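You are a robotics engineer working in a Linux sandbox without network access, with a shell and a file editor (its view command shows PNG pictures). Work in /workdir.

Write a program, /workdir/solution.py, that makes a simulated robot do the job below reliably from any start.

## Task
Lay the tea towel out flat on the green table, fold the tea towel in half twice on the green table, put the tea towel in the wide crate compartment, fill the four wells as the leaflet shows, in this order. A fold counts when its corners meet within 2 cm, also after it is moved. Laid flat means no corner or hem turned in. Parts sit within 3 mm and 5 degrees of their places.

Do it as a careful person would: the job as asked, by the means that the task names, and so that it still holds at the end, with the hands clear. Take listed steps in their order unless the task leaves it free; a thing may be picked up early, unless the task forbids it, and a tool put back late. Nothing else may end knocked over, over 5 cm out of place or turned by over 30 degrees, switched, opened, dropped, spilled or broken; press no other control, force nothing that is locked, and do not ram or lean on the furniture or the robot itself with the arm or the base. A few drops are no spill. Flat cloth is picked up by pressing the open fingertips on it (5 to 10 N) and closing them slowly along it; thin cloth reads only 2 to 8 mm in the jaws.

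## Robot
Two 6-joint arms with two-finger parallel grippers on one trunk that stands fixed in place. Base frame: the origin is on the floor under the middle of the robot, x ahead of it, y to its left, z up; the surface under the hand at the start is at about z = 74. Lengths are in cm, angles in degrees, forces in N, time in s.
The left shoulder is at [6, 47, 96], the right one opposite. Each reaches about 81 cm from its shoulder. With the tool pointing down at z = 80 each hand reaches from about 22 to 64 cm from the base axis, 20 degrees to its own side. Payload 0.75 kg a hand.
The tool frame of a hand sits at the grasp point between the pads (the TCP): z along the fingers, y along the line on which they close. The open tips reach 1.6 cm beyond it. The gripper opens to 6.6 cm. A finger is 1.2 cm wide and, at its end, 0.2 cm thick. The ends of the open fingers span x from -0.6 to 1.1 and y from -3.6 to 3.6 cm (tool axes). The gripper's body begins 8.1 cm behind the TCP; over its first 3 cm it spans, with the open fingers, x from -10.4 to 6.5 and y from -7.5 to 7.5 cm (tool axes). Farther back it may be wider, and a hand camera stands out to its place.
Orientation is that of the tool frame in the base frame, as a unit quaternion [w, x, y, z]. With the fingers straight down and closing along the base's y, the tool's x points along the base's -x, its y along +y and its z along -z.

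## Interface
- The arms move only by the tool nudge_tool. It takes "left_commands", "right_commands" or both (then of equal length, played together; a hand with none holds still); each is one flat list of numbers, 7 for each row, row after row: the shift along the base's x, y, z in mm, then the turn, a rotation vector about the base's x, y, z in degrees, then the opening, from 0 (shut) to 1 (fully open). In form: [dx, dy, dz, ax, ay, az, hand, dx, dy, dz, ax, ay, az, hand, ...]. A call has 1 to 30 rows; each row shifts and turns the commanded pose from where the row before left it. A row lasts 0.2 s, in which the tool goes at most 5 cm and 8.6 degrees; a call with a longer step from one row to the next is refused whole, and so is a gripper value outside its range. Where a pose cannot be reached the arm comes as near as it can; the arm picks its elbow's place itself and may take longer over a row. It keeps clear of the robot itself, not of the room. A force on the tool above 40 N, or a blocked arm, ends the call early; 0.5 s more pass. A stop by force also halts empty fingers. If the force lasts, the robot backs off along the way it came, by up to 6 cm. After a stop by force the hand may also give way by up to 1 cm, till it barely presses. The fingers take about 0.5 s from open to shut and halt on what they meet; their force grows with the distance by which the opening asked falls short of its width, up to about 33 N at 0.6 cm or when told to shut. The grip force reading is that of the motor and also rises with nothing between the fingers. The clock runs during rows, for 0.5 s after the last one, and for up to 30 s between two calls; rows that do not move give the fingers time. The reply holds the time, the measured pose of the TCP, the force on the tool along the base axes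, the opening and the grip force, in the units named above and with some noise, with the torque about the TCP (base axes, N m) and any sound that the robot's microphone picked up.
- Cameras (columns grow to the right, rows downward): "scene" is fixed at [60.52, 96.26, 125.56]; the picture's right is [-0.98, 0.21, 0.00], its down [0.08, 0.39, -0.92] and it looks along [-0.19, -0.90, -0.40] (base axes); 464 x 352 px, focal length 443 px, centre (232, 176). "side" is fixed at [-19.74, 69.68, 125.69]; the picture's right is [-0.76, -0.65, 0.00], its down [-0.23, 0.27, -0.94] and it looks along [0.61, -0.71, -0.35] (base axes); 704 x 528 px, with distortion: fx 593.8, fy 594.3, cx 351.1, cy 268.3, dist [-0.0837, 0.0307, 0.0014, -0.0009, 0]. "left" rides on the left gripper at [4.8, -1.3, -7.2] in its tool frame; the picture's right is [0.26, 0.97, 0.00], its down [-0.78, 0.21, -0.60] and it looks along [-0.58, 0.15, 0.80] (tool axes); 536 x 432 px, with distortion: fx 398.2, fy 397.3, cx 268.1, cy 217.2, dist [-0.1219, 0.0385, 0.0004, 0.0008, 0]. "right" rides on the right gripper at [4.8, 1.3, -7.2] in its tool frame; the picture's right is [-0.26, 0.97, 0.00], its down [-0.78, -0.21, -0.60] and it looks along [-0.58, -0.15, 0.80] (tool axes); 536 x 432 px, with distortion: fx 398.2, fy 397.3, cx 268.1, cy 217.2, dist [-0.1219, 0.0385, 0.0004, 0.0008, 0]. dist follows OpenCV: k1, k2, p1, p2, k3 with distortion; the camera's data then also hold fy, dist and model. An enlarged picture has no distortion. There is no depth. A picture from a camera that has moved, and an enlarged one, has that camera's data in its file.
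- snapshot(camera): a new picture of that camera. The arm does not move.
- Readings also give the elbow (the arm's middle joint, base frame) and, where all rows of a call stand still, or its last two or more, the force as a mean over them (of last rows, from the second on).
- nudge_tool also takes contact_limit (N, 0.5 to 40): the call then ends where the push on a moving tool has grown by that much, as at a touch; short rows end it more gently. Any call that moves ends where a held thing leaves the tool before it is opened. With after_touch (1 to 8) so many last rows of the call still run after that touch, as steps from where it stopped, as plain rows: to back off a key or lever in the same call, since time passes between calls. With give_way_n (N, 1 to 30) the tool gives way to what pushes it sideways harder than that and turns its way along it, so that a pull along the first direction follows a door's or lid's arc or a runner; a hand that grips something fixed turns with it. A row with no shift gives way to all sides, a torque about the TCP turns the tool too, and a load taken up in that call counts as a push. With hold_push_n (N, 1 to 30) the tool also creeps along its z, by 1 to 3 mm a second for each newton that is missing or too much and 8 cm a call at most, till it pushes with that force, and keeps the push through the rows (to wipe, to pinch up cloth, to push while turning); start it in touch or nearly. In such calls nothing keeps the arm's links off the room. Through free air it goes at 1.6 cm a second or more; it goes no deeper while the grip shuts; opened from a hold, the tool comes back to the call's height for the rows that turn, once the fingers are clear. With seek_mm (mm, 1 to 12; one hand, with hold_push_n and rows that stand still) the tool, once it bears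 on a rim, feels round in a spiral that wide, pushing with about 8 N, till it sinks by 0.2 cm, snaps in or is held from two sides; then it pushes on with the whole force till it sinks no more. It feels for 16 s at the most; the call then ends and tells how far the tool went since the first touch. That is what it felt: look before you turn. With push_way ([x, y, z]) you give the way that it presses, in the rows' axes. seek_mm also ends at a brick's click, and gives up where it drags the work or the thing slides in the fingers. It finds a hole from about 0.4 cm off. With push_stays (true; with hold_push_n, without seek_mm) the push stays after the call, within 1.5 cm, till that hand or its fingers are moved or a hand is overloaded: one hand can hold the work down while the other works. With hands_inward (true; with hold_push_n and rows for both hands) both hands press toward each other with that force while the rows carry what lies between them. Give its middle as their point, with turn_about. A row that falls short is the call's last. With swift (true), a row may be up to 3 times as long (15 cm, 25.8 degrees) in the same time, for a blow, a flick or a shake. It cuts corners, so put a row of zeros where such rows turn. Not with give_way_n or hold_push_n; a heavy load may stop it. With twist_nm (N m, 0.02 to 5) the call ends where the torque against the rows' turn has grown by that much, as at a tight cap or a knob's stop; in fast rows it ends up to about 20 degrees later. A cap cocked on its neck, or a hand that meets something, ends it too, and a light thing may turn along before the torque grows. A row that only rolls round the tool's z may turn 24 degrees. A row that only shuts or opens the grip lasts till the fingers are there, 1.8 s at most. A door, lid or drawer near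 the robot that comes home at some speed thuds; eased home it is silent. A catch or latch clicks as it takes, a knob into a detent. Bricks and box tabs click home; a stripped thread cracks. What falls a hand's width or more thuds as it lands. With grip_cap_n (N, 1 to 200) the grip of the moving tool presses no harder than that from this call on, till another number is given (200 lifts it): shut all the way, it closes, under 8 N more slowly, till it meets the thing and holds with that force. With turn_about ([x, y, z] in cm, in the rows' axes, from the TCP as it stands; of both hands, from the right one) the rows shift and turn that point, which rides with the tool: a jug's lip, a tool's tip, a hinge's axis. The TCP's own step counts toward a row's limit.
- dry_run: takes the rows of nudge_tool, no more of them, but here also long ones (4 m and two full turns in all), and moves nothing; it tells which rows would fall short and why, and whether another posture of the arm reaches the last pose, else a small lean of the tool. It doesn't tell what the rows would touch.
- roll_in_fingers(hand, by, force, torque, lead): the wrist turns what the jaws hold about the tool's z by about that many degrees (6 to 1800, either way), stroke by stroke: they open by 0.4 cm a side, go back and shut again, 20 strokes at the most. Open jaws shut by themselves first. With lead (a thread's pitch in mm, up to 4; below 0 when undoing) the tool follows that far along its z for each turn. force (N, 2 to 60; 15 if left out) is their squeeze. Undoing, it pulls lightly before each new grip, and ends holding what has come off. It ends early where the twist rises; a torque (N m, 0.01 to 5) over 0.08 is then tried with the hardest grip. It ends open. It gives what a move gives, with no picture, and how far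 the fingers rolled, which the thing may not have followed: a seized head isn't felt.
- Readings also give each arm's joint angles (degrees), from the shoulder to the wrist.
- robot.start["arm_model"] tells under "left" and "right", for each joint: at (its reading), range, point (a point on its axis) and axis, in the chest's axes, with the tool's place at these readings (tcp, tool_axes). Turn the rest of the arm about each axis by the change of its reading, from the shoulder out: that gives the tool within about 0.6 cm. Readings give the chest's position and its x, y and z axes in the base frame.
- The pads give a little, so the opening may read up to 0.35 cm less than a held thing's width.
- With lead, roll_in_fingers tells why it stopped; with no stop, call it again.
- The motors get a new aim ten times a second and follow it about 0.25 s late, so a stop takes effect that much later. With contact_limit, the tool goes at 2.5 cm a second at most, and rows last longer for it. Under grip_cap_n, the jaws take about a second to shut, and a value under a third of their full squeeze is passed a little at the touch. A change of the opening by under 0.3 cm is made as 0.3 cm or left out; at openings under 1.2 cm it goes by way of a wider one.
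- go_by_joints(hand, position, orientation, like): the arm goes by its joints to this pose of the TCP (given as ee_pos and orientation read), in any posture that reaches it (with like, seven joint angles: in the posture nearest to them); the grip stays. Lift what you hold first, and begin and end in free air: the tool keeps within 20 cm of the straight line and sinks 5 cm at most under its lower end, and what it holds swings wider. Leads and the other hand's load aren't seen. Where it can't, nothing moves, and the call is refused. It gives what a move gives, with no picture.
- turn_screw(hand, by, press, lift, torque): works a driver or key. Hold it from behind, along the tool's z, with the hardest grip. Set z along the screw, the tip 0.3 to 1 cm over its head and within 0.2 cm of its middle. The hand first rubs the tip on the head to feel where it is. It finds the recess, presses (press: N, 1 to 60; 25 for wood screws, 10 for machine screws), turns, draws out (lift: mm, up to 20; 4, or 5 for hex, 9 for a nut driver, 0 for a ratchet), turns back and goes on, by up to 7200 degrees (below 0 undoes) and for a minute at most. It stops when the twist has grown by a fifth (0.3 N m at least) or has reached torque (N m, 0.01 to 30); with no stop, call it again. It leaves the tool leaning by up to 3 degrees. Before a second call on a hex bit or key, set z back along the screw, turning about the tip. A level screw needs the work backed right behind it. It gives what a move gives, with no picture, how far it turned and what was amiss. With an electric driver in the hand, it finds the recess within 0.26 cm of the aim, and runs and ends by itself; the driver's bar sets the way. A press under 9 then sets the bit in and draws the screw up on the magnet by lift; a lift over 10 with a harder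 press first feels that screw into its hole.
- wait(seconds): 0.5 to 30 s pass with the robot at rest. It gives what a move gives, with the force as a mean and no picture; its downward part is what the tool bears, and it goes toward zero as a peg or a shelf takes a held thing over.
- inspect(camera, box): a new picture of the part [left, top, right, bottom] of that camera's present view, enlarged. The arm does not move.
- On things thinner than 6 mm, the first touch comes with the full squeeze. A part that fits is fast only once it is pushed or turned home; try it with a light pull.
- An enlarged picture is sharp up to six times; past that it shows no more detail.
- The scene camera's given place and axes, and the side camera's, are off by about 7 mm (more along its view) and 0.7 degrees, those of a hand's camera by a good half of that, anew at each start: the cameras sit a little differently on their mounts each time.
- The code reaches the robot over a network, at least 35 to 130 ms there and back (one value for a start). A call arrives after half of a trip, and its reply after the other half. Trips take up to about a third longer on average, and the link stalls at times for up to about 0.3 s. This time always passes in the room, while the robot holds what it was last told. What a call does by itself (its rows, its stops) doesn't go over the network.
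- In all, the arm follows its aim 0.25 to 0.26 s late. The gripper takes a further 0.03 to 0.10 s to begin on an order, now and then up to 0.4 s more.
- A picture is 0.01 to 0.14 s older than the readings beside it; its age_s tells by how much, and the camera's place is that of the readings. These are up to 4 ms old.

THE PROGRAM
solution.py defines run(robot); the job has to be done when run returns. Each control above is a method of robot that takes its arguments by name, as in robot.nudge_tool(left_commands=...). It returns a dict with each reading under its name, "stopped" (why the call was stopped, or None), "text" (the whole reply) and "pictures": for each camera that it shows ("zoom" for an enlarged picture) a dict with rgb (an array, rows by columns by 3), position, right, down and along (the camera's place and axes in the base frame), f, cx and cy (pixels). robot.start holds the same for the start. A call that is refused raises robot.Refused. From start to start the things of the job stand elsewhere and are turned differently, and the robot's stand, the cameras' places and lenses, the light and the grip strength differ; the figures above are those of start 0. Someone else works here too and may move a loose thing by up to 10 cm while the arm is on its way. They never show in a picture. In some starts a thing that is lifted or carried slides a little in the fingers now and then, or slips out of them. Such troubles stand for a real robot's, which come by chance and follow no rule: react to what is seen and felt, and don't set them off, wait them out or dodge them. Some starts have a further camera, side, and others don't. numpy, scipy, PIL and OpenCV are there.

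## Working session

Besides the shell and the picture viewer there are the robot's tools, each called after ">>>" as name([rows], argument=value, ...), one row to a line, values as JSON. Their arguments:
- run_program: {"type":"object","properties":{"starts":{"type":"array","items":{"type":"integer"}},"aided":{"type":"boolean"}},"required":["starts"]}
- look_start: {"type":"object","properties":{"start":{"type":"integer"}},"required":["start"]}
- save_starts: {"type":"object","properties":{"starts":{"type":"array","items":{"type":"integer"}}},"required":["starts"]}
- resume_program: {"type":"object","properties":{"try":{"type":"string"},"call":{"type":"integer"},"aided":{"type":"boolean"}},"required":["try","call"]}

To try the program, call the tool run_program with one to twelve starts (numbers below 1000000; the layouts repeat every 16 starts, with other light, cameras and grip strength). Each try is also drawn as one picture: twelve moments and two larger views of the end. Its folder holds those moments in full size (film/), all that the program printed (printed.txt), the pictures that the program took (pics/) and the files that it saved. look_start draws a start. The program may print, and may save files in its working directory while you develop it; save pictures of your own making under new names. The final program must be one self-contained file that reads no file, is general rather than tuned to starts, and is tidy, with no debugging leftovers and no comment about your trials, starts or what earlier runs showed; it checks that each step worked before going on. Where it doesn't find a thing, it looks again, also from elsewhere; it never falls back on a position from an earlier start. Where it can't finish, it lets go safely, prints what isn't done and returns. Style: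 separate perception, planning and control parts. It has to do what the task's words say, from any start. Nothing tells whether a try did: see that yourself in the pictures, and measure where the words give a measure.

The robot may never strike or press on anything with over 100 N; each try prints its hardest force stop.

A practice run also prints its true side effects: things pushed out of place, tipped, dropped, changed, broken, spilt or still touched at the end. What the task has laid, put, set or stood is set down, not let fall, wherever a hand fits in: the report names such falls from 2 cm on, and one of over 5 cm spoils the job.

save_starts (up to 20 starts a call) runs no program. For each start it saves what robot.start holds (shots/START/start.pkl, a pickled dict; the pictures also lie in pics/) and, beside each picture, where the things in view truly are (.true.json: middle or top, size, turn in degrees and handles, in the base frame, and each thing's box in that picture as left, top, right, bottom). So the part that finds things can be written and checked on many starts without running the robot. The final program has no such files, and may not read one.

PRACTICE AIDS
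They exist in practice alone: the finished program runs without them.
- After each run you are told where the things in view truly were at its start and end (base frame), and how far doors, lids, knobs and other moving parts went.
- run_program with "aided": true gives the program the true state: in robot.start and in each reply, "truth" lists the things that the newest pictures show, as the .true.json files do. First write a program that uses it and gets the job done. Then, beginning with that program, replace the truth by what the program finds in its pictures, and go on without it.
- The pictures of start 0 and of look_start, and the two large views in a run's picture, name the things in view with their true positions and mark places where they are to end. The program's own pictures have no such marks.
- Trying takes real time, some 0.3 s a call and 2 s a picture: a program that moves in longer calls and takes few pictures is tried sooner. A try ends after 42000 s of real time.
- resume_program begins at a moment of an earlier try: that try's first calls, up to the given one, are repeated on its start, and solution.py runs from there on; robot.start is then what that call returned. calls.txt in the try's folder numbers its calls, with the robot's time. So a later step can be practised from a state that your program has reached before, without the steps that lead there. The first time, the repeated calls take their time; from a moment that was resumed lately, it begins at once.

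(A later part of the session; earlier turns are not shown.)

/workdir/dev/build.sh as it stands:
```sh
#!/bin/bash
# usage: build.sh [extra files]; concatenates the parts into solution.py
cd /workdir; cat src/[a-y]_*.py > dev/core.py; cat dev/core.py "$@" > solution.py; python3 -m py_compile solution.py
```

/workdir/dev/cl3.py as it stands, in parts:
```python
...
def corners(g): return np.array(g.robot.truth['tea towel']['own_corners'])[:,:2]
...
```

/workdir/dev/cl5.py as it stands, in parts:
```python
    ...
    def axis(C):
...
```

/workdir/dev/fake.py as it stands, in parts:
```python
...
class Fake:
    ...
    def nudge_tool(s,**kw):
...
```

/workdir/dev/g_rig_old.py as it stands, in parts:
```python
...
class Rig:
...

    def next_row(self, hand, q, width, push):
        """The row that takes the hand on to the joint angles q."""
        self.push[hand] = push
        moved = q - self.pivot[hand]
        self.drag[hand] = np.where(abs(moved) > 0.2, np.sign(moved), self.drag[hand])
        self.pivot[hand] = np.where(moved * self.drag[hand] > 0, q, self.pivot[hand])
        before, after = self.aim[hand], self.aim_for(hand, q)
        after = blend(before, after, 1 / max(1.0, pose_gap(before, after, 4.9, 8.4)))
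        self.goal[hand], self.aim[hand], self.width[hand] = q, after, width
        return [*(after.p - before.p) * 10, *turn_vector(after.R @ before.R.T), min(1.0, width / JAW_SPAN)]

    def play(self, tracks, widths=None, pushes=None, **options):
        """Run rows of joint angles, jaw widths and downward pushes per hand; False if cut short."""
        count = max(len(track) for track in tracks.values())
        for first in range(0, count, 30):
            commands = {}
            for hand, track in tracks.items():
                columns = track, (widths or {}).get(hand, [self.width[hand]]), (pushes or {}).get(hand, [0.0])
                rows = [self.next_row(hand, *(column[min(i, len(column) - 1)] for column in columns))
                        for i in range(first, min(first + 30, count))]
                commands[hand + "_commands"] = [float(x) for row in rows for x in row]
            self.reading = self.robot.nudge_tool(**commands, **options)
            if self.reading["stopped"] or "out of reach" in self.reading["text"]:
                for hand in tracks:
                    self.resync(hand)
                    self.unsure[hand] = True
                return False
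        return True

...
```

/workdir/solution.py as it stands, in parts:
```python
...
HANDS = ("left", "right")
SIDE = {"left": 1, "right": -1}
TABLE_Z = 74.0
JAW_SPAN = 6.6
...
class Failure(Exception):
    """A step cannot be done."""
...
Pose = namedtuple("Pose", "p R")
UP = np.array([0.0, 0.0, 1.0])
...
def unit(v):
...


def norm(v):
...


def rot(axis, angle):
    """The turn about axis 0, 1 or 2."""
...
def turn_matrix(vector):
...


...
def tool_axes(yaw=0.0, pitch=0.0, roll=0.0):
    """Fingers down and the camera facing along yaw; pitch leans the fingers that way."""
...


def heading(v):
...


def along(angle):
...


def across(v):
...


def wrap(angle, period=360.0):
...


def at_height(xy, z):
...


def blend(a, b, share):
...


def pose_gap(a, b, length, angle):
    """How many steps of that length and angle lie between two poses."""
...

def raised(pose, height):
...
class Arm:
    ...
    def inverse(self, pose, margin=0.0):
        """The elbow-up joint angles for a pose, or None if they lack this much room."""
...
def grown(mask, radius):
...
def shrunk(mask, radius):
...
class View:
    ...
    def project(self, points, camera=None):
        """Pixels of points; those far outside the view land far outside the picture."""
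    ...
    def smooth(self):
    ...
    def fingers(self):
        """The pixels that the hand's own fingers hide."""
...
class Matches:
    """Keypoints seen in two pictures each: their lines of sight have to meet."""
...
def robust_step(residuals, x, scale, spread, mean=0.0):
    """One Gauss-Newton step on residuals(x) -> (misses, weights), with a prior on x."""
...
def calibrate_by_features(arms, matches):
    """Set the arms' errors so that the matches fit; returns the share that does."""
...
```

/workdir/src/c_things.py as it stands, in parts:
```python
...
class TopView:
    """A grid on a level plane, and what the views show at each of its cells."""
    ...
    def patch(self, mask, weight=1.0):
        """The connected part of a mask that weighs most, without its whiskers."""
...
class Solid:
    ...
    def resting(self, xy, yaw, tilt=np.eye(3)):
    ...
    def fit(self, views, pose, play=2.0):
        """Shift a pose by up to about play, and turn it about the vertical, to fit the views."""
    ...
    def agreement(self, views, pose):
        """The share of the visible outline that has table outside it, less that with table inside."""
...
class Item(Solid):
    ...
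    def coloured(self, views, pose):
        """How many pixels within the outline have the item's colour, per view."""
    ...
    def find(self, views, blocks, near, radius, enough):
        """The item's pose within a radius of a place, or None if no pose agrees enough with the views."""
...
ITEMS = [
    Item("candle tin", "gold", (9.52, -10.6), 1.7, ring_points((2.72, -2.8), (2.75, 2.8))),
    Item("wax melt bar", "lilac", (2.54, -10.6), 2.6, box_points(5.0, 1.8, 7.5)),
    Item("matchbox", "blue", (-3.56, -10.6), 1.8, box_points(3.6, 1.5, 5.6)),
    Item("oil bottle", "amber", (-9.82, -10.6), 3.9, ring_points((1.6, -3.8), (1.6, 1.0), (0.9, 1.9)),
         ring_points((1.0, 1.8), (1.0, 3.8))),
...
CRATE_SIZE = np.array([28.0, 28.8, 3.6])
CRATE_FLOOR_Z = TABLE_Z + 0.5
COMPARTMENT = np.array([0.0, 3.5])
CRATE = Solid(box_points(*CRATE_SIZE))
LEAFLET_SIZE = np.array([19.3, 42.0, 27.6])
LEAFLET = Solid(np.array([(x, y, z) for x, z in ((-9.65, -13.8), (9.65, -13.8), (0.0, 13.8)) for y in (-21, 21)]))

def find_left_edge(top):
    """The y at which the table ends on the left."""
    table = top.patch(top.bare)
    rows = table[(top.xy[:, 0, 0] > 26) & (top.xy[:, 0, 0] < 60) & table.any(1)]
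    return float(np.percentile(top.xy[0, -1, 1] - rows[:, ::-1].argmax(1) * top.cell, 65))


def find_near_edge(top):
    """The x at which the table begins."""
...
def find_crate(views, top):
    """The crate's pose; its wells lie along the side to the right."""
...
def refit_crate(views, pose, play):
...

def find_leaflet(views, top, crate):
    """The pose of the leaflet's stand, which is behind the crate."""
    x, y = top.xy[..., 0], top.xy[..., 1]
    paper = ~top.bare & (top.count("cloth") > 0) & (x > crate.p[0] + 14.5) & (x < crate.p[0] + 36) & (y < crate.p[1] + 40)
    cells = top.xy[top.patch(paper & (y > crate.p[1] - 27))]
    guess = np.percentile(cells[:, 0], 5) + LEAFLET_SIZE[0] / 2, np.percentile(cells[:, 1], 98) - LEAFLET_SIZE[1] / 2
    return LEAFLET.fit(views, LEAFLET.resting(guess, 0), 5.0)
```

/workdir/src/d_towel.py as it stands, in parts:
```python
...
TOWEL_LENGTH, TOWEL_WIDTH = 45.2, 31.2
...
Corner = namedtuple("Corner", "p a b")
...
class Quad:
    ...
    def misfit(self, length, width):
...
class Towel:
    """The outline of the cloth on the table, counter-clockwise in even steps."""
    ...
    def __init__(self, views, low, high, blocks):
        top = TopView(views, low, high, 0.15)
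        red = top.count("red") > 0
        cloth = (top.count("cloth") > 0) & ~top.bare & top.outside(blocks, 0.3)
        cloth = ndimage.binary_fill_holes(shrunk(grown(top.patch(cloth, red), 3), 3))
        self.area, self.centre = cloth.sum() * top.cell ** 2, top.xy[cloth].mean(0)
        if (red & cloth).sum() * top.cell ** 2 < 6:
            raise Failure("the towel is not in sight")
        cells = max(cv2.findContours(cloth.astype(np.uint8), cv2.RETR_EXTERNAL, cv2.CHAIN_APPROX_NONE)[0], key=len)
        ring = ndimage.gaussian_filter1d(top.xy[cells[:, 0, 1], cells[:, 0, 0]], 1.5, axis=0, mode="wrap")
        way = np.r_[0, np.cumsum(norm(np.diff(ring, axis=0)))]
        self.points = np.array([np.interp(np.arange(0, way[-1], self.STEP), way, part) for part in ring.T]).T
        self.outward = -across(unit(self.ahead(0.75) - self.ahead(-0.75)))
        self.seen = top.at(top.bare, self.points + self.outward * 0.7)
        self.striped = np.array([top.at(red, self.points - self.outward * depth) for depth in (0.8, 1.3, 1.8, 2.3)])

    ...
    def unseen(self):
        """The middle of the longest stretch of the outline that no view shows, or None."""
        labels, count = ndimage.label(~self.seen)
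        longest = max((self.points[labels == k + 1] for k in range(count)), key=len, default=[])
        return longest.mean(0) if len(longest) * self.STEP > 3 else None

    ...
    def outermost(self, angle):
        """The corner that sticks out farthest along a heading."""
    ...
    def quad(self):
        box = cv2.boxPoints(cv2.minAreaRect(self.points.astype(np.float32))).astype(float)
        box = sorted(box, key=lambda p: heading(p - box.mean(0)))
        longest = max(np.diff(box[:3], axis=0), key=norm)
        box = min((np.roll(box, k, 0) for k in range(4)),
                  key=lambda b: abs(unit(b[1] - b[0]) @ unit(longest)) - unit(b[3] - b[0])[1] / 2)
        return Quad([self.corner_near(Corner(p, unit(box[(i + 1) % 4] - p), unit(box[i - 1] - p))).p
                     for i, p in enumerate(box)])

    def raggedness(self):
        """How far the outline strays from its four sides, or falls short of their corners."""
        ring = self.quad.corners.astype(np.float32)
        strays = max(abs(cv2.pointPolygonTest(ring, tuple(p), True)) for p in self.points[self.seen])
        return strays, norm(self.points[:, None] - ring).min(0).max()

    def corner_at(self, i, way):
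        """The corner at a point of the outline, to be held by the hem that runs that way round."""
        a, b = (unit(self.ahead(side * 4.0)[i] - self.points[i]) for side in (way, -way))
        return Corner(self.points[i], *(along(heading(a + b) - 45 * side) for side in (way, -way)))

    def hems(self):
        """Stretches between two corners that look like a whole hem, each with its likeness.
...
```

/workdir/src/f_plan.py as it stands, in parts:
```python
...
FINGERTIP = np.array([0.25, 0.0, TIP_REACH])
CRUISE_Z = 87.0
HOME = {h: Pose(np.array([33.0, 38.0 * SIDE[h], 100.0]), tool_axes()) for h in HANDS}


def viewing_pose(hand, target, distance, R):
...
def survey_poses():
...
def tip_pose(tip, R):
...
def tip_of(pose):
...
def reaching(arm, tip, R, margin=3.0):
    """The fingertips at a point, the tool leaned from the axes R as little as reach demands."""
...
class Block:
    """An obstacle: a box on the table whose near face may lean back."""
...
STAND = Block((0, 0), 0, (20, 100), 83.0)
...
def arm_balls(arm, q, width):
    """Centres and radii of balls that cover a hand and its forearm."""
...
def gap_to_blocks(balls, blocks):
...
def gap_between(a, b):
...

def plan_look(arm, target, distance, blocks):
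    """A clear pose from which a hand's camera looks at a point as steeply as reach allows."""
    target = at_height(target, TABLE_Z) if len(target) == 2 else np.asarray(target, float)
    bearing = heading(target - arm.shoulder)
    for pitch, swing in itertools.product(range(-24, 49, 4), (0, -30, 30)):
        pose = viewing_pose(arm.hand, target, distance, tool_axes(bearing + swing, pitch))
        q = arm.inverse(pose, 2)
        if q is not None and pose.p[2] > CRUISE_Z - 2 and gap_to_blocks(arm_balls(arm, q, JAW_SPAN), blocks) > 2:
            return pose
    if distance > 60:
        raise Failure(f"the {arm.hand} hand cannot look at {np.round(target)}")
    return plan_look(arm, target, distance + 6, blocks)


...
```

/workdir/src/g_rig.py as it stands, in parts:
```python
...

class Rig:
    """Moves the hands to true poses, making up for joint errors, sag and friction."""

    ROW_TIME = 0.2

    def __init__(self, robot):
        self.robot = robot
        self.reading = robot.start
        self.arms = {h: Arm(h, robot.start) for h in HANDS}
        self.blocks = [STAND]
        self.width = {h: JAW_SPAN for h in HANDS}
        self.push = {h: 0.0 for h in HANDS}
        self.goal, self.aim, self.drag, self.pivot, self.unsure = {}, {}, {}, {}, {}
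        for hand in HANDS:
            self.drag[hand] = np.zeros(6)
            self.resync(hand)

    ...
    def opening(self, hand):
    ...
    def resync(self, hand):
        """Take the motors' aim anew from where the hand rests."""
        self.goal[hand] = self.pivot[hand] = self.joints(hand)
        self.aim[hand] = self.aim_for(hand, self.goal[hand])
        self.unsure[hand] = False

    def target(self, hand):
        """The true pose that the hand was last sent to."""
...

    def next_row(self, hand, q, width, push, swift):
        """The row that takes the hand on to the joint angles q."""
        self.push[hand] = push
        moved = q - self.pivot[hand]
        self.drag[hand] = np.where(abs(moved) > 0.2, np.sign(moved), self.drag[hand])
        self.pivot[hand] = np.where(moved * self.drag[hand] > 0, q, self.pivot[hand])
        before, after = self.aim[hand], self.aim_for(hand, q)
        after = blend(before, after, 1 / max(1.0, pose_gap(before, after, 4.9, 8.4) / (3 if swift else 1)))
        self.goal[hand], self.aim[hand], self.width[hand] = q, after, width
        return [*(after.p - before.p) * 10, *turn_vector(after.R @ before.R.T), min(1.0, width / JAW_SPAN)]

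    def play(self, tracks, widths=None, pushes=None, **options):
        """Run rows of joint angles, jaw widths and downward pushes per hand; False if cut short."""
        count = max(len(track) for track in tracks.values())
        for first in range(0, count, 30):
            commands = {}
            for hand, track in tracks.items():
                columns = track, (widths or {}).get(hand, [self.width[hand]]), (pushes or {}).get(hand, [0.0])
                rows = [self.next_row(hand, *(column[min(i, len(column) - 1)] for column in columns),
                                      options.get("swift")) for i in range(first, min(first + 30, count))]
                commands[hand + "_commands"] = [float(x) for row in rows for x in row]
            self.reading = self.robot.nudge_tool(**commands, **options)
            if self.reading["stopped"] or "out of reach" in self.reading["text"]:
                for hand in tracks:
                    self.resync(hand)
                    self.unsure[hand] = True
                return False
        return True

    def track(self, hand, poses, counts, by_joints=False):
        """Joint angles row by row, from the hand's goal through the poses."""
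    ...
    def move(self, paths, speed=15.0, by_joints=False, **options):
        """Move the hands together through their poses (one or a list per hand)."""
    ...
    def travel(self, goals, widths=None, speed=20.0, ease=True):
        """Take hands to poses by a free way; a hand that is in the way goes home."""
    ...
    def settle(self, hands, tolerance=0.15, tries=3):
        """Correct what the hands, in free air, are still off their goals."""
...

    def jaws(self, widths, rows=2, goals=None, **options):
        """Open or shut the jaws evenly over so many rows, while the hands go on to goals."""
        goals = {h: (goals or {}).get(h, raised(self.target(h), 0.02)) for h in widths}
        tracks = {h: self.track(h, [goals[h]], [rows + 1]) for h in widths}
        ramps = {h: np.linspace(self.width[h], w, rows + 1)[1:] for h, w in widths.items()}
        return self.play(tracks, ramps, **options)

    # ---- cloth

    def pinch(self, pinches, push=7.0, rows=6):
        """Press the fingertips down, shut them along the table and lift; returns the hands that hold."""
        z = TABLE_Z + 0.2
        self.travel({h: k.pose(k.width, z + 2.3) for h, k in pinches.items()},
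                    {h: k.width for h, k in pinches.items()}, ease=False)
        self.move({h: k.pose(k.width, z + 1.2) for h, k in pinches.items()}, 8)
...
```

```bash
cd /workdir/dev; python3 - <<'EOF'
p='../src/f_plan.py'; s=open(p).read()
a=s.index("def plan_look(arm")
s=s[:a]+'''def plan_look(arm, spot, distance, blocks, least_pitch=-24):
    """A clear pose from which a hand's camera looks at a spot as steeply as reach allows."""
    bearing = heading(spot[:2] - arm.shoulder[:2])
    for farther, pitch, swing in itertools.product(range(0, 31, 6), range(least_pitch, 49, 4), (0, -30, 30)):
        pose = viewing_pose(arm.hand, at_height(spot, TABLE_Z), distance + farther, tool_axes(bearing + swing, pitch))
        q = arm.inverse(pose, 2)
        if q is not None and pose.p[2] > CRUISE_Z - 2 and gap_to_blocks(arm_balls(arm, q, JAW_SPAN), blocks) > 2:
            return pose
    raise Failure(f"the {arm.hand} hand cannot look at {np.round(spot)}")


def plan_looks(arms, spots, distance, blocks):
    """Viewing poses for one hand or both, slanted enough to keep them apart."""
    for least_pitch in range(-24, 25, 8):
        poses = {h: plan_look(arms[h], np.asarray(spot), distance, blocks, least_pitch) for h, spot in spots.items()}
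        balls = [arm_balls(arms[h], arms[h].inverse(pose), JAW_SPAN) for h, pose in poses.items()]
        if len(balls) == 1 or gap_between(*balls) > 4:
            break
    return poses


# ---- sharing out the table

class Layout:
    """Where on the table the work is done."""

    def __init__(self, near_edge, left_edge, crate):
        self.near_edge, self.left_edge = near_edge, left_edge
        self.shift = max(0.0, near_edge - 23.5)
        crate_side = crate.p[1] + CRATE_SIZE[1] / 2
        self.hanging = np.array([44 + self.shift, max(-11.0, crate_side + 8.5)])
        self.towel_y = max(-3.0, crate_side + 31.5)
        self.lane_x = 38 + self.shift
        self.packet = np.array([41.0, 2.0])
        self.handover = np.array([32 + self.shift, 0.0])

    def room_from_towel(self, xy):
        """How far a place is from everything that the towel sweeps over."""
        x, y = xy[..., 0] - self.shift, xy[..., 1]
        return np.maximum(x - 67, np.minimum(x - 50, y - self.towel_y - 24.5))

    def parking_places(self, shoulder, taken):
        """Free places out of the towel's way, the handiest first."""
        grid = np.array(list(itertools.product(np.arange(50, 78, 0.5), np.arange(self.left_edge - 4.5, 10, -0.5))))
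        grid = grid[(self.room_from_towel(grid) > 3.5) & np.all([norm(grid - xy[:2]) > 7.5 for xy in taken], axis=0)]
        return grid[np.argsort(norm(grid - shoulder[:2]))]


def block_of(solid, pose):
    """The obstacle that a thing is."""
    yaw = heading(max(pose.R.T[:2], key=lambda axis: norm(axis[:2])))
    extent = solid.points @ pose.R.T @ rot(2, yaw)
    slope = LEAFLET_SIZE[0] / 2 / LEAFLET_SIZE[2] if solid is LEAFLET else 0.0
    return Block(pose.p, yaw, extent[:, :2].max(0), pose.p[2] + extent[:, 2].max(), slope)


# ---- pinching, sliding and carrying cloth

class Pinch:
    """One fingertip stands on the cloth at a spot, the other a width out from it, and they shut.

    With sweep 1 only the outer finger moves; with sweep 0 they meet in the middle.  The inner
    one stands a step higher, and the cloth is later to be turned by the angle goal.
    """

    def __init__(self, arm, spot, out, width, yaw, pitch, goal, sweep=1.0, step=0.0):
        self.arm, self.spot, self.out, self.width, self.yaw, self.pitch = arm, spot, out, width, yaw, pitch
        self.goal, self.sweep, self.step = goal, sweep, step
        self.turn = 0.0
        self.inset = np.zeros(2)

    def pose(self, width, z):
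        """The hand with the jaws that wide and the outer fingertip at the height z."""
        slope = self.step / max(width + 0.2, 1.5)
        R = turn_matrix(at_height(across(self.out), 0.0) * math.degrees(math.asin(slope))) @ tool_axes(self.yaw, self.pitch)
        middle = self.spot + self.out * (self.width - self.sweep * (self.width - width)) / 2
        return tip_pose(at_height(middle, z + (width / 2 + 0.1) * slope + 0.6 * abs(R[2, 0])), R)

    def carried(self, tip, turn=None):
        """The hand with the pinched spot at a point, turned about the vertical since the pinch."""
        return reaching(self.arm, tip, tool_axes(self.yaw + (self.turn if turn is None else turn)))


def pinch_options(arm, spot, out, width, goal, blocks, **kind):
    """The ways to make a pinch, with their costs."""
    bearing = heading(spot - arm.shoulder[:2])
    for flip in (90, -90):
        yaw = bearing + wrap(heading(out) + flip - bearing)
        for pitch in sorted(range(-36, 46, 3), key=abs):
            pinch = Pinch(arm, spot, out, width, yaw, pitch, goal, **kind)
            joints = [arm.inverse(pinch.pose(w, TABLE_Z + z), 2) for w in (width, 0.4) for z in (0, 2.5)]
            if all(q is not None for q in joints) and gap_to_blocks(arm_balls(arm, joints[0], width), blocks) > 0.5:
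                roll = max(abs(yaw - bearing), abs(yaw + goal - bearing))
                yield abs(pitch) + 0.1 * roll + 2 * max(0, roll - 135), pinch
                break


def cheapest(options, what):
    options = list(options)
    if not options:
        raise Failure(f"there is no way to {what}")
    return min(options, key=lambda option: option[0])[1]


def plan_corner_pinch(arm, corner, angle, slant, depth, blocks):
    """A pinch after which the corner's hem a is to head along an angle.

    It shuts across that hem at slant 1 and along the diagonal at slant 0, or else as near to that as it can.
    """
    options = []
    for share in np.linspace(-1, 1, 7):
        out = along(heading(-corner.a - corner.b) + 45 * share * np.sign(across(corner.a) @ corner.b))
        spot = corner.p + (corner.a if share > 0 else corner.b) * 2.2 * abs(share) - out * depth
        options += [(cost + 14 * abs(share - slant), pinch) for cost, pinch in
                    pinch_options(arm, spot, out, depth + 1.4, wrap(angle - heading(corner.a)), blocks)]
    pinch = cheapest(options, "pinch a corner of the towel")
    pinch.inset = np.array([corner.a, corner.b]) @ (pinch.spot - corner.p)
    return pinch


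def plan_crease_pinch(arm, quad, blocks):
    """A pinch that raises the flat towel's middle line near one end."""
    corner = quad.corners[2 if arm.hand == "left" else 1]
    crest = corner - quad.away * (TOWEL_WIDTH / 2 + CREASE_SHIFT) - quad.leftward * SIDE[arm.hand] * CREASE_INSET
    return cheapest(pinch_options(arm, crest - quad.away * 2.6, quad.away, 5.2, wrap(90 - heading(quad.leftward)),
                                  blocks, sweep=0.0), "pinch the towel's middle")


def plan_packet_pinch(arm, quad, depth, turn, blocks):
    """A pinch that scoops up all four layers at the folded towel's open end."""
    spot = quad.ends["right"] + quad.leftward * depth
    pinch = cheapest(pinch_options(arm, spot, -quad.leftward, depth + 1.7, turn, blocks, step=0.4), "pinch the folded towel")
    pinch.inset = np.array([0.0, depth])
    return pinch


class Sheet:
    """The towel held by both hands a span apart, the left one along a heading from the right."""

    def __init__(self, pinches, span, angle):
        self.pinches, self.span, self.angle = pinches, span, angle

    def station(self, middle, span, angle, share):
        return {h: (middle + at_height(along(angle), 0.0) * span / 2 * SIDE[h], k.turn + (k.goal - k.turn) * share)
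                for h, k in self.pinches.items()}

    def at(self, x, y, height):
        return self.station(np.array([x, y, TABLE_Z + height]), self.span, self.angle, 1.0)

    def hoisted(self, tips, x, y, height):
        """Stations that lift the towel from where the fingertips are, and turn it on the way."""
        start, gap = (tips["left"] + tips["right"]) / 2, (tips["left"] - tips["right"])[:2]
        way, span = np.array([x, y, TABLE_Z + height]) - start, min(norm(gap), self.span)
        return [self.station(start + way * [t * t, t * t, min(1, 1.3 * t)], span + (self.span - span) * t,
                             heading(gap) + wrap(self.angle - heading(gap)) * t, t) for t in np.linspace(0.1, 1, 10)]


def plan_pull(arms, towel, hem, near_edge):
    """By how much the towel has to slide for both hands to reach a hem's corners."""
    def beyond_reach(shifts):
        return np.max([norm(hem.corners[h].p + shifts - arms[h].shoulder[:2]) - 60 for h in HANDS], axis=0)

    if beyond_reach(np.zeros(2)) < 5:
        return np.zeros(2)
    nearest = min(0.0, near_edge + 4 - towel.points[:, 0].min())
    shifts = np.array(list(itertools.product(np.arange(nearest, 10), range(-25, 26))))
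    return shifts[np.argmin(norm(shifts) + 4 * np.maximum(beyond_reach(shifts), 0))]


def leading_spot(towel, way):
    """The spot well inside the towel's outline from which it is best pulled along that way."""
    spots = towel.points - towel.outward * 3.6
    spots = spots[norm(spots[:, None] - towel.points).min(1) > 3.2]
    if len(spots) == 0:
        return towel.centre
    return spots[np.argmax((spots - towel.centre) @ way - abs((spots - towel.centre) @ across(way)))]


def plan_skid(arm, start, end, yaws, z):
    """Poses that take the fingertips along the table, turning from one yaw to the other."""
    count = 3 + int(max(norm(end - start) / 1.6, abs(yaws[1] - yaws[0]) / 5))
    for pitch in sorted(range(-36, 46, 3), key=abs):
        height = z + 0.6 * abs(math.sin(math.radians(pitch)))
        poses = [tip_pose(at_height(xy, height), tool_axes(yaw, pitch))
                 for xy, yaw in zip(np.linspace(start, end, count), np.linspace(*yaws, count))]
        if all(arm.inverse(raised(pose, lift), 2) is not None for pose in poses for lift in (0, 3)):
            return poses
    raise Failure(f"the {arm.hand} hand cannot slide the towel")


class EndFold:
    """The poses of a hand that holds the strip's end by its faces and lays it on the other end."""

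    def __init__(self, end, way, depth):
        self.end, self.way, self.depth = end, way, depth

    def at(self, beyond, height, roll):
        """The fingertips so far along the strip from where they are to lay its end down."""
        return tip_pose(at_height(self.end + self.way * (self.depth + beyond), TABLE_Z + height),
                        tool_axes(heading(self.way) - 90, 0, roll))


# ---- carrying items

def moved_by(pose, local):
    return Pose(pose.p + pose.R @ local.p, pose.R @ local.R)


def standing(pose):
    return pose.R[2, 2] > 0.9


Grip = namedtuple("Grip", "tool width")


def grips_on(item, pose, depth, for_well):
    """Ways to hold an item, as the tool's pose in its axes; a well needs an upright hand on the broad faces."""
    yaws = range(0, 360, 15 if item.round and standing(pose) else 180 if for_well else 90)
    for yaw, lean in itertools.product(yaws, [0] if for_well else range(-60, 61, 6)):
        R = tool_axes(yaw, lean)
        if abs(pose.R[2] @ R[:, 1]) < 0.2 and pose.R[2] @ R[:, 2] < -0.6:
            lying_tip = R[:, 2] * 0.8 + pose.R[2] * max(0, TABLE_Z + 1.3 - pose.p[2])
            tip = UP * (item.size[2] / 2 - depth) if standing(pose) else lying_tip
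            yield Grip(tip_pose(tip, R), item.size[0] if item.round else abs(R[:2, 1]) @ item.size[:2])


def jaw_width(grip):
    return min(JAW_SPAN, grip.width + 2.6)


def pose_cost(arm, pose, width, blocks):
    """How awkward a pose for taking or leaving an item is; infinite if it is not clear or out of reach."""
    joints = [arm.inverse(p, 2) for p in (pose, Pose(pose.p - pose.R[:, 2] * 6, pose.R))]
    if any(q is None for q in joints):
        return math.inf
    centres, radii = arm_balls(arm, joints[0], width)
    gap = gap_to_blocks((centres, radii), blocks)
    if gap < 0.2 or (centres[:, 2] - radii)[8:].min() < TABLE_Z + 1:
        return math.inf
    roll = abs(joints[0][5] + joints[0][3] * math.cos(math.radians(joints[0][4])))
    return math.degrees(math.acos(np.clip(-pose.R[2, 2], -1, 1))) + 0.08 * roll + 2 * max(0, roll - 140) + 8 * max(0, 2 - gap)


def plan_carry(arm, item, grip, start, goal, blocks):
    """Tool poses that take an item, as low as is clear, from over its start to over its goal."""
    tools = [moved_by(pose, grip.tool) for pose in (start, goal)]
    bearings = [heading(tool.p - arm.shoulder) for tool in tools]
    turn = np.diff([b + wrap(heading(tool.R[:, 1]) - 90 - b) for b, tool in zip(bearings, tools)])[0]
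    for lift in (2.5, 5.5, 9.5):
        z = max(start.p[2] + lift, TABLE_Z + item.size.max() / 2 + lift)
        ends = Pose(at_height(start.p, z), start.R), Pose(at_height(goal.p, z), rot(2, -turn) @ goal.R)
        shares = np.linspace(0, 1, 3 + int(norm(goal.p - start.p) / 4 + abs(turn) / 25))
        poses = [Pose(pose.p, rot(2, turn * t) @ pose.R) for t in shares for pose in [blend(*ends, t)]]
        joints = [arm.inverse(moved_by(pose, grip.tool), 0) for pose in poses]
        if all(q is not None and gap_to_blocks(arm_balls(arm, q, grip.width), blocks) > 1
               and gap_to_blocks((pose.p + item.points @ pose.R.T, 0.0), blocks) > 0.8 for q, pose in zip(joints, poses)):
            return [moved_by(pose, grip.tool) for pose in poses]
    return None


def plan_move(arm, item, start, goals, blocks, for_well=False):
    """The handiest grip and goal for moving an item, or None."""
    grips = grips_on(item, start, item.hold + 1.2 * (not for_well), for_well)
    picks = [(pose_cost(arm, moved_by(start, grip.tool), jaw_width(grip), blocks) + 2 * grip.width, grip) for grip in grips]
    best = (math.inf, None)
    for pick_cost, grip in sorted(picks, key=lambda pick: pick[0]):
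        for goal in goals if pick_cost < best[0] else []:
            cost = pick_cost + pose_cost(arm, moved_by(goal, grip.tool), grip.width + 1.2, blocks)
            if cost < best[0] and plan_carry(arm, item, grip, start, goal, blocks):
                best = (cost, (grip, goal))
    return best[1]


def standing_at(item, xy):
    return [item.resting(xy, yaw) for yaw in range(0, 360, 15)]


def seated_in(item, crate):
    """The item's poses in its well."""
    centre = at_height(crate.p + crate.R @ at_height(item.well, 0.0), CRATE_FLOOR_Z + item.size[2] / 2)
    return [Pose(centre, crate.R @ rot(2, yaw)) for yaw in (range(0, 360, 15) if item.round else (90, 270))]
'''
s=s.replace("CRUISE_Z = 87.0\n","CRUISE_Z = 87.0\nCREASE_SHIFT, CREASE_INSET = 0.35, 2.6\n")
open(p,'w').write(s)

p='../src/g_rig.py'; s=open(p).read()
s=s.replace("self.goal, self.aim, self.drag, self.pivot, self.unsure = {}, {}, {}, {}, {}","self.goal, self.aim, self.drag, self.pivot = {}, {}, {}, {}")
s=s.replace("        self.unsure[hand] = False\n","").replace("                    self.unsure[hand] = True\n","")
s=s.replace("def next_row(self, hand, q, width, push, swift):","def next_row(self, hand, q, width, push):")
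s=s.replace('pose_gap(before, after, 4.9, 8.4) / (3 if swift else 1)))','pose_gap(before, after, 4.9, 8.4)))')
s=s.replace('''                rows = [self.next_row(hand, *(column[min(i, len(column) - 1)] for column in columns),
                                      options.get("swift")) for i in range(first, min(first + 30, count))]''','''                rows = [self.next_row(hand, *(column[min(i, len(column) - 1)] for column in columns))
                        for i in range(first, min(first + 30, count))]''')
a=s.index("    # ---- cloth")
s=s[:a]+'''    def tips(self):
        return {h: tip_of(self.target(h)) for h in HANDS}

    # ---- cloth

    def press(self, poses, widths, push, hover):
        """Set the open fingertips down with a push; returns how far above their poses they stop."""
        self.travel({h: raised(pose, hover) for h, pose in poses.items()}, widths, ease=False)
        self.move({h: raised(pose, 1.2) for h, pose in poses.items()}, 8)
        self.settle(poses, 0.2, 2)
        self.play({h: self.track(h, [pose, pose], [3, 3]) for h, pose in poses.items()}, None,
                  {h: [0, 0, 0, push / 2, push] for h in poses})
        return {h: float(np.clip(self.pose(h).p[2] - pose.p[2], -0.5, 0.8)) for h, pose in poses.items()}

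    def pinch(self, pinches, push=7.0, rows=6):
        """Press the fingertips down, shut them along the table and lift them a little."""
        z = TABLE_Z + 0.2
        level = self.press({h: k.pose(k.width, z) for h, k in pinches.items()},
                           {h: k.width for h, k in pinches.items()}, push, 4.0)
        widths = {h: [*np.linspace(k.width, 0, rows + 1), 0, 0] for h, k in pinches.items()}
        tracks = {h: self.track(h, [k.pose(max(0.4, w), z + level[h]) for w in [k.width] + widths[h][:-1]], [1] * (rows + 3))
                  for h, k in pinches.items()}
        self.play(tracks, widths, {h: [push] for h in pinches}, grip_cap_n=200)
        self.move({h: k.pose(0.4, z + 2.5) for h, k in pinches.items()}, 7, ease=False)

    def holds(self, hands, thickness=0.08):
        return all(self.opening(h) >= thickness for h in hands)

    def carry(self, pinches, stations, speed=None, **options):
        """Take pinched cloth through stations (a point and a turn per hand); one a row if no speed is given."""
        paths = {h: [k.carried(*station[h]) for station in stations] for h, k in pinches.items()}
        for hand, pinch in pinches.items():
            pinch.turn = stations[-1][hand][1]
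        if speed:
            done = self.move(paths, speed, by_joints=True, **options)
        else:
            done = self.play({h: self.track(h, poses, [1] * len(poses), True) for h, poses in paths.items()})
        if not (done and self.holds(pinches)):
            raise Failure("the towel was lost or caught on its way")

    def let_go(self, pinches, width=3.5, rise=5.0):
        """Open the outer fingers only, and rise."""
        outs = {h: at_height(along(heading(k.out) + k.turn), 0.0) for h, k in pinches.items()}
        tips = {h: self.tips()[h] + outs[h] * (width / 2 - 0.2) for h in pinches}
        self.jaws({h: width for h in pinches}, 4, {h: k.carried(tips[h]) for h, k in pinches.items()})
        self.move({h: k.carried(tips[h] + UP * rise) for h, k in pinches.items()}, 10, ease=False)

    def skid(self, hand, poses, width, push, hover=2.5):
        """Slide cloth over the table under the open fingertips."""
        level = self.press({hand: poses[0]}, {hand: width}, push, hover)[hand]
        self.play({hand: self.track(hand, [raised(pose, level) for pose in poses[1:] + poses[-1:]], [1] * len(poses))},
                  None, {hand: [push]})
        self.resync(hand)
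        self.move({hand: raised(self.target(hand), hover + 0.5)}, 8, ease=False)

    def set_down_cloth(self):
        """Lower whatever cloth the hands hold, and open them."""
        for hand in HANDS:
            if self.width[hand] < 0.1:
                tip = self.tips()[hand]
                clear = min(block.distance(at_height(tip, TABLE_Z + 3)) for block in self.blocks) > 8
                low = at_height(tip, min(tip[2], TABLE_Z + (5 if clear else 12)))
                self.move({hand: reaching(self.arms[hand], low, self.target(hand).R, -2)}, 12, by_joints=True)
                self.jaws({hand: JAW_SPAN})

    # ---- items

    def back_off(self, hand, way):
        pose = self.target(hand)
        self.move({hand: Pose(pose.p - pose.R[:, 2] * way, pose.R)}, 12, ease=False)

    def grip(self, hand, width):
        """Shut the jaws gently; True if they hold something about that wide."""
        self.jaws({hand: 0.0}, 2, grip_cap_n=GRIP_FORCE)
        self.play({hand: [self.goal[hand]] * 2})
        return abs(self.opening(hand) + 0.15 - width) < 0.5

    def feel_for_hole(self, hand):
        """Let the robot push the held thing down, feeling round for a hole."""
        self.reading = self.robot.nudge_tool(**{hand + "_commands": [0.0] * 7 * 3}, hold_push_n=5, seek_mm=6)
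        self.push[hand] = 5.0
        self.resync(hand)
'''
s=s.replace('''class Rig:
    """Moves''','''GRIP_FORCE = 15


class Rig:
    """Moves''')
open(p,'w').write(s)

p='../src/d_towel.py'; s=open(p).read()
s=s.replace('''        self.striped = np.array(''','''        self.cut = (np.minimum(self.points - low, high - self.points) < 1.2).any(1)
        self.striped = np.array(''')
s=s.replace("labels, count = ndimage.label(~self.seen)","labels, count = ndimage.label(~self.seen & ~self.cut)")
s=s.replace('''    def raggedness(self):
        """How far the outline strays from its four sides, or falls short of their corners."""
        ring = self.quad.corners.astype(np.float32)
        strays = max(abs(cv2.pointPolygonTest(ring, tuple(p), True)) for p in self.points[self.seen])
        return strays, norm(self.points[:, None] - ring).min(0).max()
''','''    def raggedness(self):
        """How far the outline strays from its four sides, or falls short of their corners."""
        ring = self.quad.corners.astype(np.float32)
        strays = max(abs(cv2.pointPolygonTest(ring, tuple(p), True)) for p in self.points[self.seen])
        return max(strays, norm(self.points[:, None] - ring).min(0).max())

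    def measures(self, length, width, tolerance):
        """Whether the cloth lies as a rectangle of that size."""
        return self.quad.misfit(length, width) < tolerance and self.raggedness() < tolerance
''')
s=s.replace('''        box = sorted(box, key=lambda p: heading(p - box.mean(0)))
        longest = max(np.diff(box[:3], axis=0), key=norm)
        box = min((np.roll(box, k, 0) for k in range(4)),
                  key=lambda b: abs(unit(b[1] - b[0]) @ unit(longest)) - unit(b[3] - b[0])[1] / 2)
''','''        box = np.array(sorted(box, key=lambda p: heading(p - box.mean(0))))
        box = max((np.roll(box, k, 0) for k in range(4)), key=lambda b: unit(b[3] - b[0])[1])
''')
open(p,'w').write(s)

p='../src/c_things.py'; s=open(p).read()
s=s.replace('''def find_left_edge(top):
    """The y at which the table ends on the left."""
    table = top.patch(top.bare)
    rows = table[(top.xy[:, 0, 0] > 26) & (top.xy[:, 0, 0] < 60) & table.any(1)]
    return float(np.percentile(top.xy[0, -1, 1] - rows[:, ::-1].argmax(1) * top.cell, 65))
''','''def find_left_edge(top):
    """The y at which the table ends on the left."""
    table = grown(shrunk(top.bare, 2), 2)
    rows = table[(top.xy[:, 0, 0] > 22) & (top.xy[:, 0, 0] < 60) & table.any(1)]
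    if len(rows) == 0:
        raise Failure("the table's edge is not in sight")
    return float(np.percentile(top.xy[0, -1, 1] - rows[:, ::-1].argmax(1) * top.cell, 65))
''')
s=s.replace('''def find_leaflet(''','''def well_rim(item):
    """Points on the rim of an item's well in the crate's axes, and their outward directions."""
    half = item.size[1::-1] / 2 + 0.1
    if item.round:
        outward = np.array([along(angle) for angle in range(0, 360, 12)])
        points = outward * half
    else:
        outward = np.repeat([along(angle) for angle in range(0, 360, 90)], 8, axis=0)
        points = (outward + across(outward) * np.tile(np.linspace(-0.75, 0.75, 8), 4)[:, None]) * half
    return np.c_[at_height(points + item.well, CRATE_SIZE[2] / 2), at_height(outward, 0.0)]


def align_wells(view, crate, items):
    """Fit the crate to the rims of these items' empty wells; also gives the share of the rims that fits."""
    points, outward = np.hsplit(np.vstack([well_rim(item) for item in items]), 2)
    shade, pivot = np.log(view.smooth.sum(2) + 20), points.mean(0)

    def moved(x):
        R = rot(2, x[3]) @ crate.R
        return Pose(crate.p + x[:3] + (crate.R - R) @ pivot, R)

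    def pixels(x, local):
        pose = moved(x)
        return view.project(pose.p + local @ pose.R.T).astype(np.float32)

    def residuals(x):
        return ((pixels(x, points) - found) * normals).sum(1), clear / 3

    x = np.zeros(4)
    for reach in (0.6, 0.3, 0.15):
        uv = pixels(x, points[:, None] + outward[:, None] * np.linspace(-reach, reach, 31)[:, None])
        profile = cv2.remap(shade, uv, None, cv2.INTER_LINEAR)
        rise = profile[:, 4:] - profile[:, :-4]
        hidden = cv2.remap(view.fingers.astype(np.uint8), uv, None, cv2.INTER_NEAREST).any(1)
        clear = view.inside(uv).all(1) & ~hidden & (rise.max(1) > 0.1 * reach)
        found, normals = uv[np.arange(len(uv)), rise.argmax(1) + 2], unit(uv[:, -1] - uv[:, 0])
        for _ in range(3):
            x = robust_step(residuals, x, 6 * reach, np.array([0.6, 0.6, 0.3, 1.0]))[0]
    return moved(x), np.mean(clear & (abs(residuals(x)[0]) < 1.5))


def towel_in_crate(views, crate):
    """The area of cloth within the crate's wide compartment, and that on its walls."""
    centre = (crate.p + crate.R @ at_height(COMPARTMENT, 0.0))[:2]
    areas = []
    for z, inner, outer in ((CRATE_FLOOR_Z + 1.0, -99, 0.0), (TABLE_Z + CRATE_SIZE[2], 0.1, 0.7)):
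        top = TopView(views, centre - 17, centre + 17, 0.2, z)
        beyond = (abs((top.xy - centre) @ crate.R[:2, :2]) - COMPARTMENT_SIZE / 2).max(-1)
        cloth = (top.count("cloth") > 0) & (top.count("wood") == 0) & ~top.bare
        areas.append((cloth & (beyond > inner) & (beyond < outer)).sum() * top.cell ** 2)
    return areas


def find_leaflet(''')
s=s.replace("COMPARTMENT = np.array([0.0, 3.5])","COMPARTMENT, COMPARTMENT_SIZE = np.array([0.0, 3.5]), np.array([26.6, 20.4])")
s=s.replace('"gold", (9.52, -10.6), 1.7,','"gold", (9.52, -10.6), 1.9,')
open(p,'w').write(s)
EOF
cat > ../src/h_job.py <<'EOF'


# ======================================================================================
# The job
# ======================================================================================

class Scene:
    """What is known of the things on the table, and the looks that keep it up to date."""

    def __init__(self, rig):
        self.rig = rig
        self.crate = self.leaflet = self.layout = self.towel_centre = None
        self.places = {}

    def blocks(self, but=None):
        things = [(CRATE, self.crate), (LEAFLET, self.leaflet), *self.places.items()]
        return [STAND] + [block_of(solid, pose) for solid, pose in things if pose is not None and solid is not but]

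    def note(self, item, pose):
        self.places[item] = pose
        self.rig.blocks = self.blocks()

    def look(self, spots, distance):
        """A picture from each hand that is given a spot to look at."""
        self.rig.travel(plan_looks(self.rig.arms, spots, distance, self.rig.blocks), {h: JAW_SPAN for h in spots})
        return [self.rig.look(h) for h in spots]

    def look_at(self, spot, distance):
        return self.look({"left" if spot[1] > 0 else "right": spot}, distance)

    def look_around(self):
        return [view for x, y in ((32, 34), (58, 32), (58, 10), (32, 10))
                for view in self.look({"left": (x, y), "right": (x, y - 40)}, 44)]

    def survey(self):
        """Look over the table, calibrate the arms on the pictures, and find everything."""
        rig, views = self.rig, []
        for poses in survey_poses():
            rig.travel(poses, {h: JAW_SPAN for h in HANDS})
            views += [rig.look(h) for h in HANDS]
        if calibrate_by_features(rig.arms, Matches(views)) < 0.5:
            raise Failure("the hand cameras' pictures do not fit together")
        for hand in HANDS:
            rig.resync(hand)
        top = TopView(views, (15, -90), (92, 62), 0.3)
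        self.crate = find_crate(views, top)
        self.leaflet = find_leaflet(views, top, self.crate)
        self.layout = Layout(find_near_edge(top), find_left_edge(top), self.crate)
        for item in ITEMS:
            self.note(item, self.spot_item(item, views))
        self.towel_centre = self.outline(views[:12]).centre

    def spot_item(self, item, views):
        return item.find(views, [block_of(CRATE, self.crate), block_of(LEAFLET, self.leaflet)], (53, -11), (36, 74), 0.25)

    def find_item(self, item, near=None):
        """Look for an item around a place, and failing that everywhere."""
        self.note(item, None)
        pose = None
        if near is not None:
            views = self.look_at(near, 34) + self.look_at(near + [0, 5, 0], 42)
            pose = item.find(views, self.blocks(), near, 18, 0.45)
        pose = pose or self.spot_item(item, self.look_around())
        if pose is None:
            raise Failure(f"the {item.name} is not in sight")
        self.note(item, pose)

    def outline(self, views):
        low, high = np.array([self.layout.near_edge + 0.8, -50]), np.array([78, self.layout.left_edge - 1.5])
        return Towel(views, low, high, self.blocks())

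    def see_towel(self, views):
        """The towel's outline from these views, and from more where they miss some of it."""
        try:
            towel = self.outline(views)
        except Failure:
            views = self.look_around()
            towel = self.outline(views)
        for distance in (36, 44, 30):
            if towel.unseen() is not None:
                views = views + self.look_at(towel.unseen(), distance)
                towel = self.outline(views)
        self.towel_centre = towel.centre
        return towel

    def see_heap(self):
        return self.see_towel(self.look({h: self.towel_centre + [0, 4 * SIDE[h]] for h in HANDS}, 42))

    def see_spread(self, *xs):
        """The towel where it has been laid, from above both its ends."""
        rounds = [{h: (x + self.layout.shift, self.layout.towel_y + 19 * SIDE[h]) for h in HANDS} for x in xs]
        return self.see_towel([view for spots in rounds for view in self.look(spots, 34)])


class TowelWork:
    """Flattens the towel, folds it twice and lays it in the crate."""

    # Where along x and how high the hands are, row by row, while they cast the towel flat.
    CAST = [(59.9, 29.6), (55.5, 27.6), (51.9, 24.4), (48.9, 20.7), (45.9, 17.0), (42.9, 14.3)]
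    RELEASE_HEIGHT = 2.4
    OVERHANG = 3.3
    LANDING = 0.7

    def __init__(self, rig, scene):
        self.rig, self.scene, self.arms, self.layout = rig, scene, rig.arms, scene.layout

    # ---- laying it flat

    def flatten(self):
        """Hang the towel by a hem and lay it out, till it is seen to lie flat; returns its corners."""
        towel = self.scene.see_heap()
        for attempt in range(8):
            if towel.measures(TOWEL_LENGTH, TOWEL_WIDTH, 1.5):
                return towel.quad
            try:
                hem, pull = self.choose_hem(towel)
                if pull.any():
                    self.pull_nearer(towel, pull)
                    towel = self.scene.see_heap()
                else:
                    self.lay_out(self.take_long_hem(hem, 3.4 + 0.3 * (attempt // 2)))
                    towel = self.scene.see_spread(56, 33)
            except Failure:
                self.rig.set_down_cloth()
                towel = self.scene.see_heap()
        raise Failure("the towel does not lie flat")

    def choose_hem(self, towel):
        options = []
        for likeness, hem in towel.hems():
            pull = plan_pull(self.arms, towel, hem, self.layout.near_edge)
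            farness = sum(corner.p[0] for corner in hem.corners.values()) * hem.long
            options.append((norm(pull) / 25 + farness / 50 - likeness - 1.5 * hem.long, (hem, pull)))
        return cheapest(options, "take the towel by a hem")

    def pull_nearer(self, towel, pull):
        start = leading_spot(towel, unit(pull))
        hand = "left" if pull[1] > 0 else "right"
        yaw = heading(start + pull / 2 - self.arms[hand].shoulder[:2])
        self.rig.skid(hand, plan_skid(self.arms[hand], start, start + pull, (yaw, yaw), TABLE_Z + 0.6), 4.5, 6, 7)
        self.scene.towel_centre = towel.centre + pull

    def pinch(self, pinches, thickness=0.08):
        self.rig.pinch(pinches)
        if not self.rig.holds(pinches, thickness):
            raise Failure("a pinch missed the towel")
        return pinches

    def take_long_hem(self, hem, depth):
        """Get both hands onto the corners of a long hem, starting from this hem."""
        angle = 90 if hem.long else 180
        pinches = self.pinch({h: plan_corner_pinch(self.arms[h], hem.corners[h], angle + 180 * (h == "left"),
                                                   float(hem.long or h == "right"), depth, self.rig.blocks) for h in HANDS})
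        insets = sum(pinch.inset[0] for pinch in pinches.values())
        if hem.long:
            return Sheet(pinches, min(hem.length + 0.5, TOWEL_LENGTH) - insets, 90)
        self.trail(Sheet(pinches, min(hem.length, TOWEL_WIDTH) - 1.2 - insets, 180))
        pinches["right"] = self.take_trailing_corner()
        return Sheet(pinches, TOWEL_LENGTH - 0.1 - pinches["left"].inset[1] - pinches["right"].inset[0], 90)

    def trail(self, sheet):
        """Hang the towel by a short hem and trail the other onto the table; the left hand keeps its corner."""
        rig, (x, y) = self.rig, self.layout.hanging
        rig.carry(sheet.pinches, sheet.hoisted(rig.tips(), x, y, 45.5), 18, calm=True)
        rig.carry(sheet.pinches, [sheet.at(x, y + 7, 40), sheet.at(x, y + 17, 28)], 14, calm=True)
        rig.jaws({"right": JAW_SPAN})
        left, right = (sheet.pinches[h] for h in HANDS)
        rig.move({"left": [left.carried(np.array([x - 12, y + 22, 97])), left.carried(np.array([x - 12, y + 28, 94]))],
                  "right": [right.carried(np.array([x + 11, y + 5, 106])), self.trailing_view(34)]}, 20, by_joints=True)

    def trailing_view(self, distance):
        return viewing_pose("right", at_height(self.layout.hanging + [-8, 3], TABLE_Z), distance, tool_axes(45))

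    def take_trailing_corner(self):
        for attempt in range(3):
            p, short_hem, long_hem = self.scene.outline([self.rig.look("right")]).outermost(-135)
            pinch = plan_corner_pinch(self.arms["right"], Corner(p, long_hem, short_hem), 90, 1.0, 3.4 + 0.4 * attempt,
                                      self.rig.blocks)
            self.rig.pinch({"right": pinch})
            if self.rig.holds(HANDS):
                return pinch
            self.rig.jaws({"right": JAW_SPAN})
            self.rig.move({"right": self.trailing_view(36)}, 20, by_joints=True)
        raise Failure("a pinch missed the towel")

    def lay_out(self, sheet):
        """Hang the towel by a long hem, cast its free hem onto the table and lay the rest toward the robot."""
        rig, shift, y = self.rig, self.layout.shift, self.layout.towel_y
        rig.carry(sheet.pinches, sheet.hoisted(rig.tips(), 53.5 + shift, y, 31.8) + [sheet.at(64.5 + shift, y, 30.6)],
                  16, calm=True)
        rig.carry(sheet.pinches, [sheet.at(x + shift, y, height) for x, height in self.CAST])
        rig.carry(sheet.pinches, [sheet.at(31.2 + shift, y, self.RELEASE_HEIGHT + 0.8),
                                  sheet.at(30.2 + shift, y, self.RELEASE_HEIGHT)], 12)
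        rig.let_go(sheet.pinches)

    # ---- folding

    def fold_lengthwise(self, flat):
        """Lift the towel by its middle line, so that its halves hang together, and lay it down."""
        rig, x, y = self.rig, 28 + self.layout.shift, self.layout.towel_y
        pinches = self.pinch({h: plan_crease_pinch(self.arms[h], flat, rig.blocks) for h in HANDS})
        sheet = Sheet(pinches, norm(pinches["left"].spot - pinches["right"].spot), 90)
        rig.carry(pinches, sheet.hoisted(rig.tips(), *flat.centre, 17.5) + [sheet.at(x, y, 17.5)], 12, calm=True)
        rig.carry(pinches, [sheet.at(x + ahead, y, height) for ahead, height in
                            ((2, 15.5), (7, 13), (11, 10.3), (19, 2.6), (20.5, 1.2))], 13)
        rig.let_go(pinches, rise=7)
        strip = self.scene.see_spread(42)
        if not strip.measures(TOWEL_LENGTH, TOWEL_WIDTH / 2, 2.6):
            raise Failure("the first fold is not even")
        return strip.quad

    def slide_over_edge(self, strip, length):
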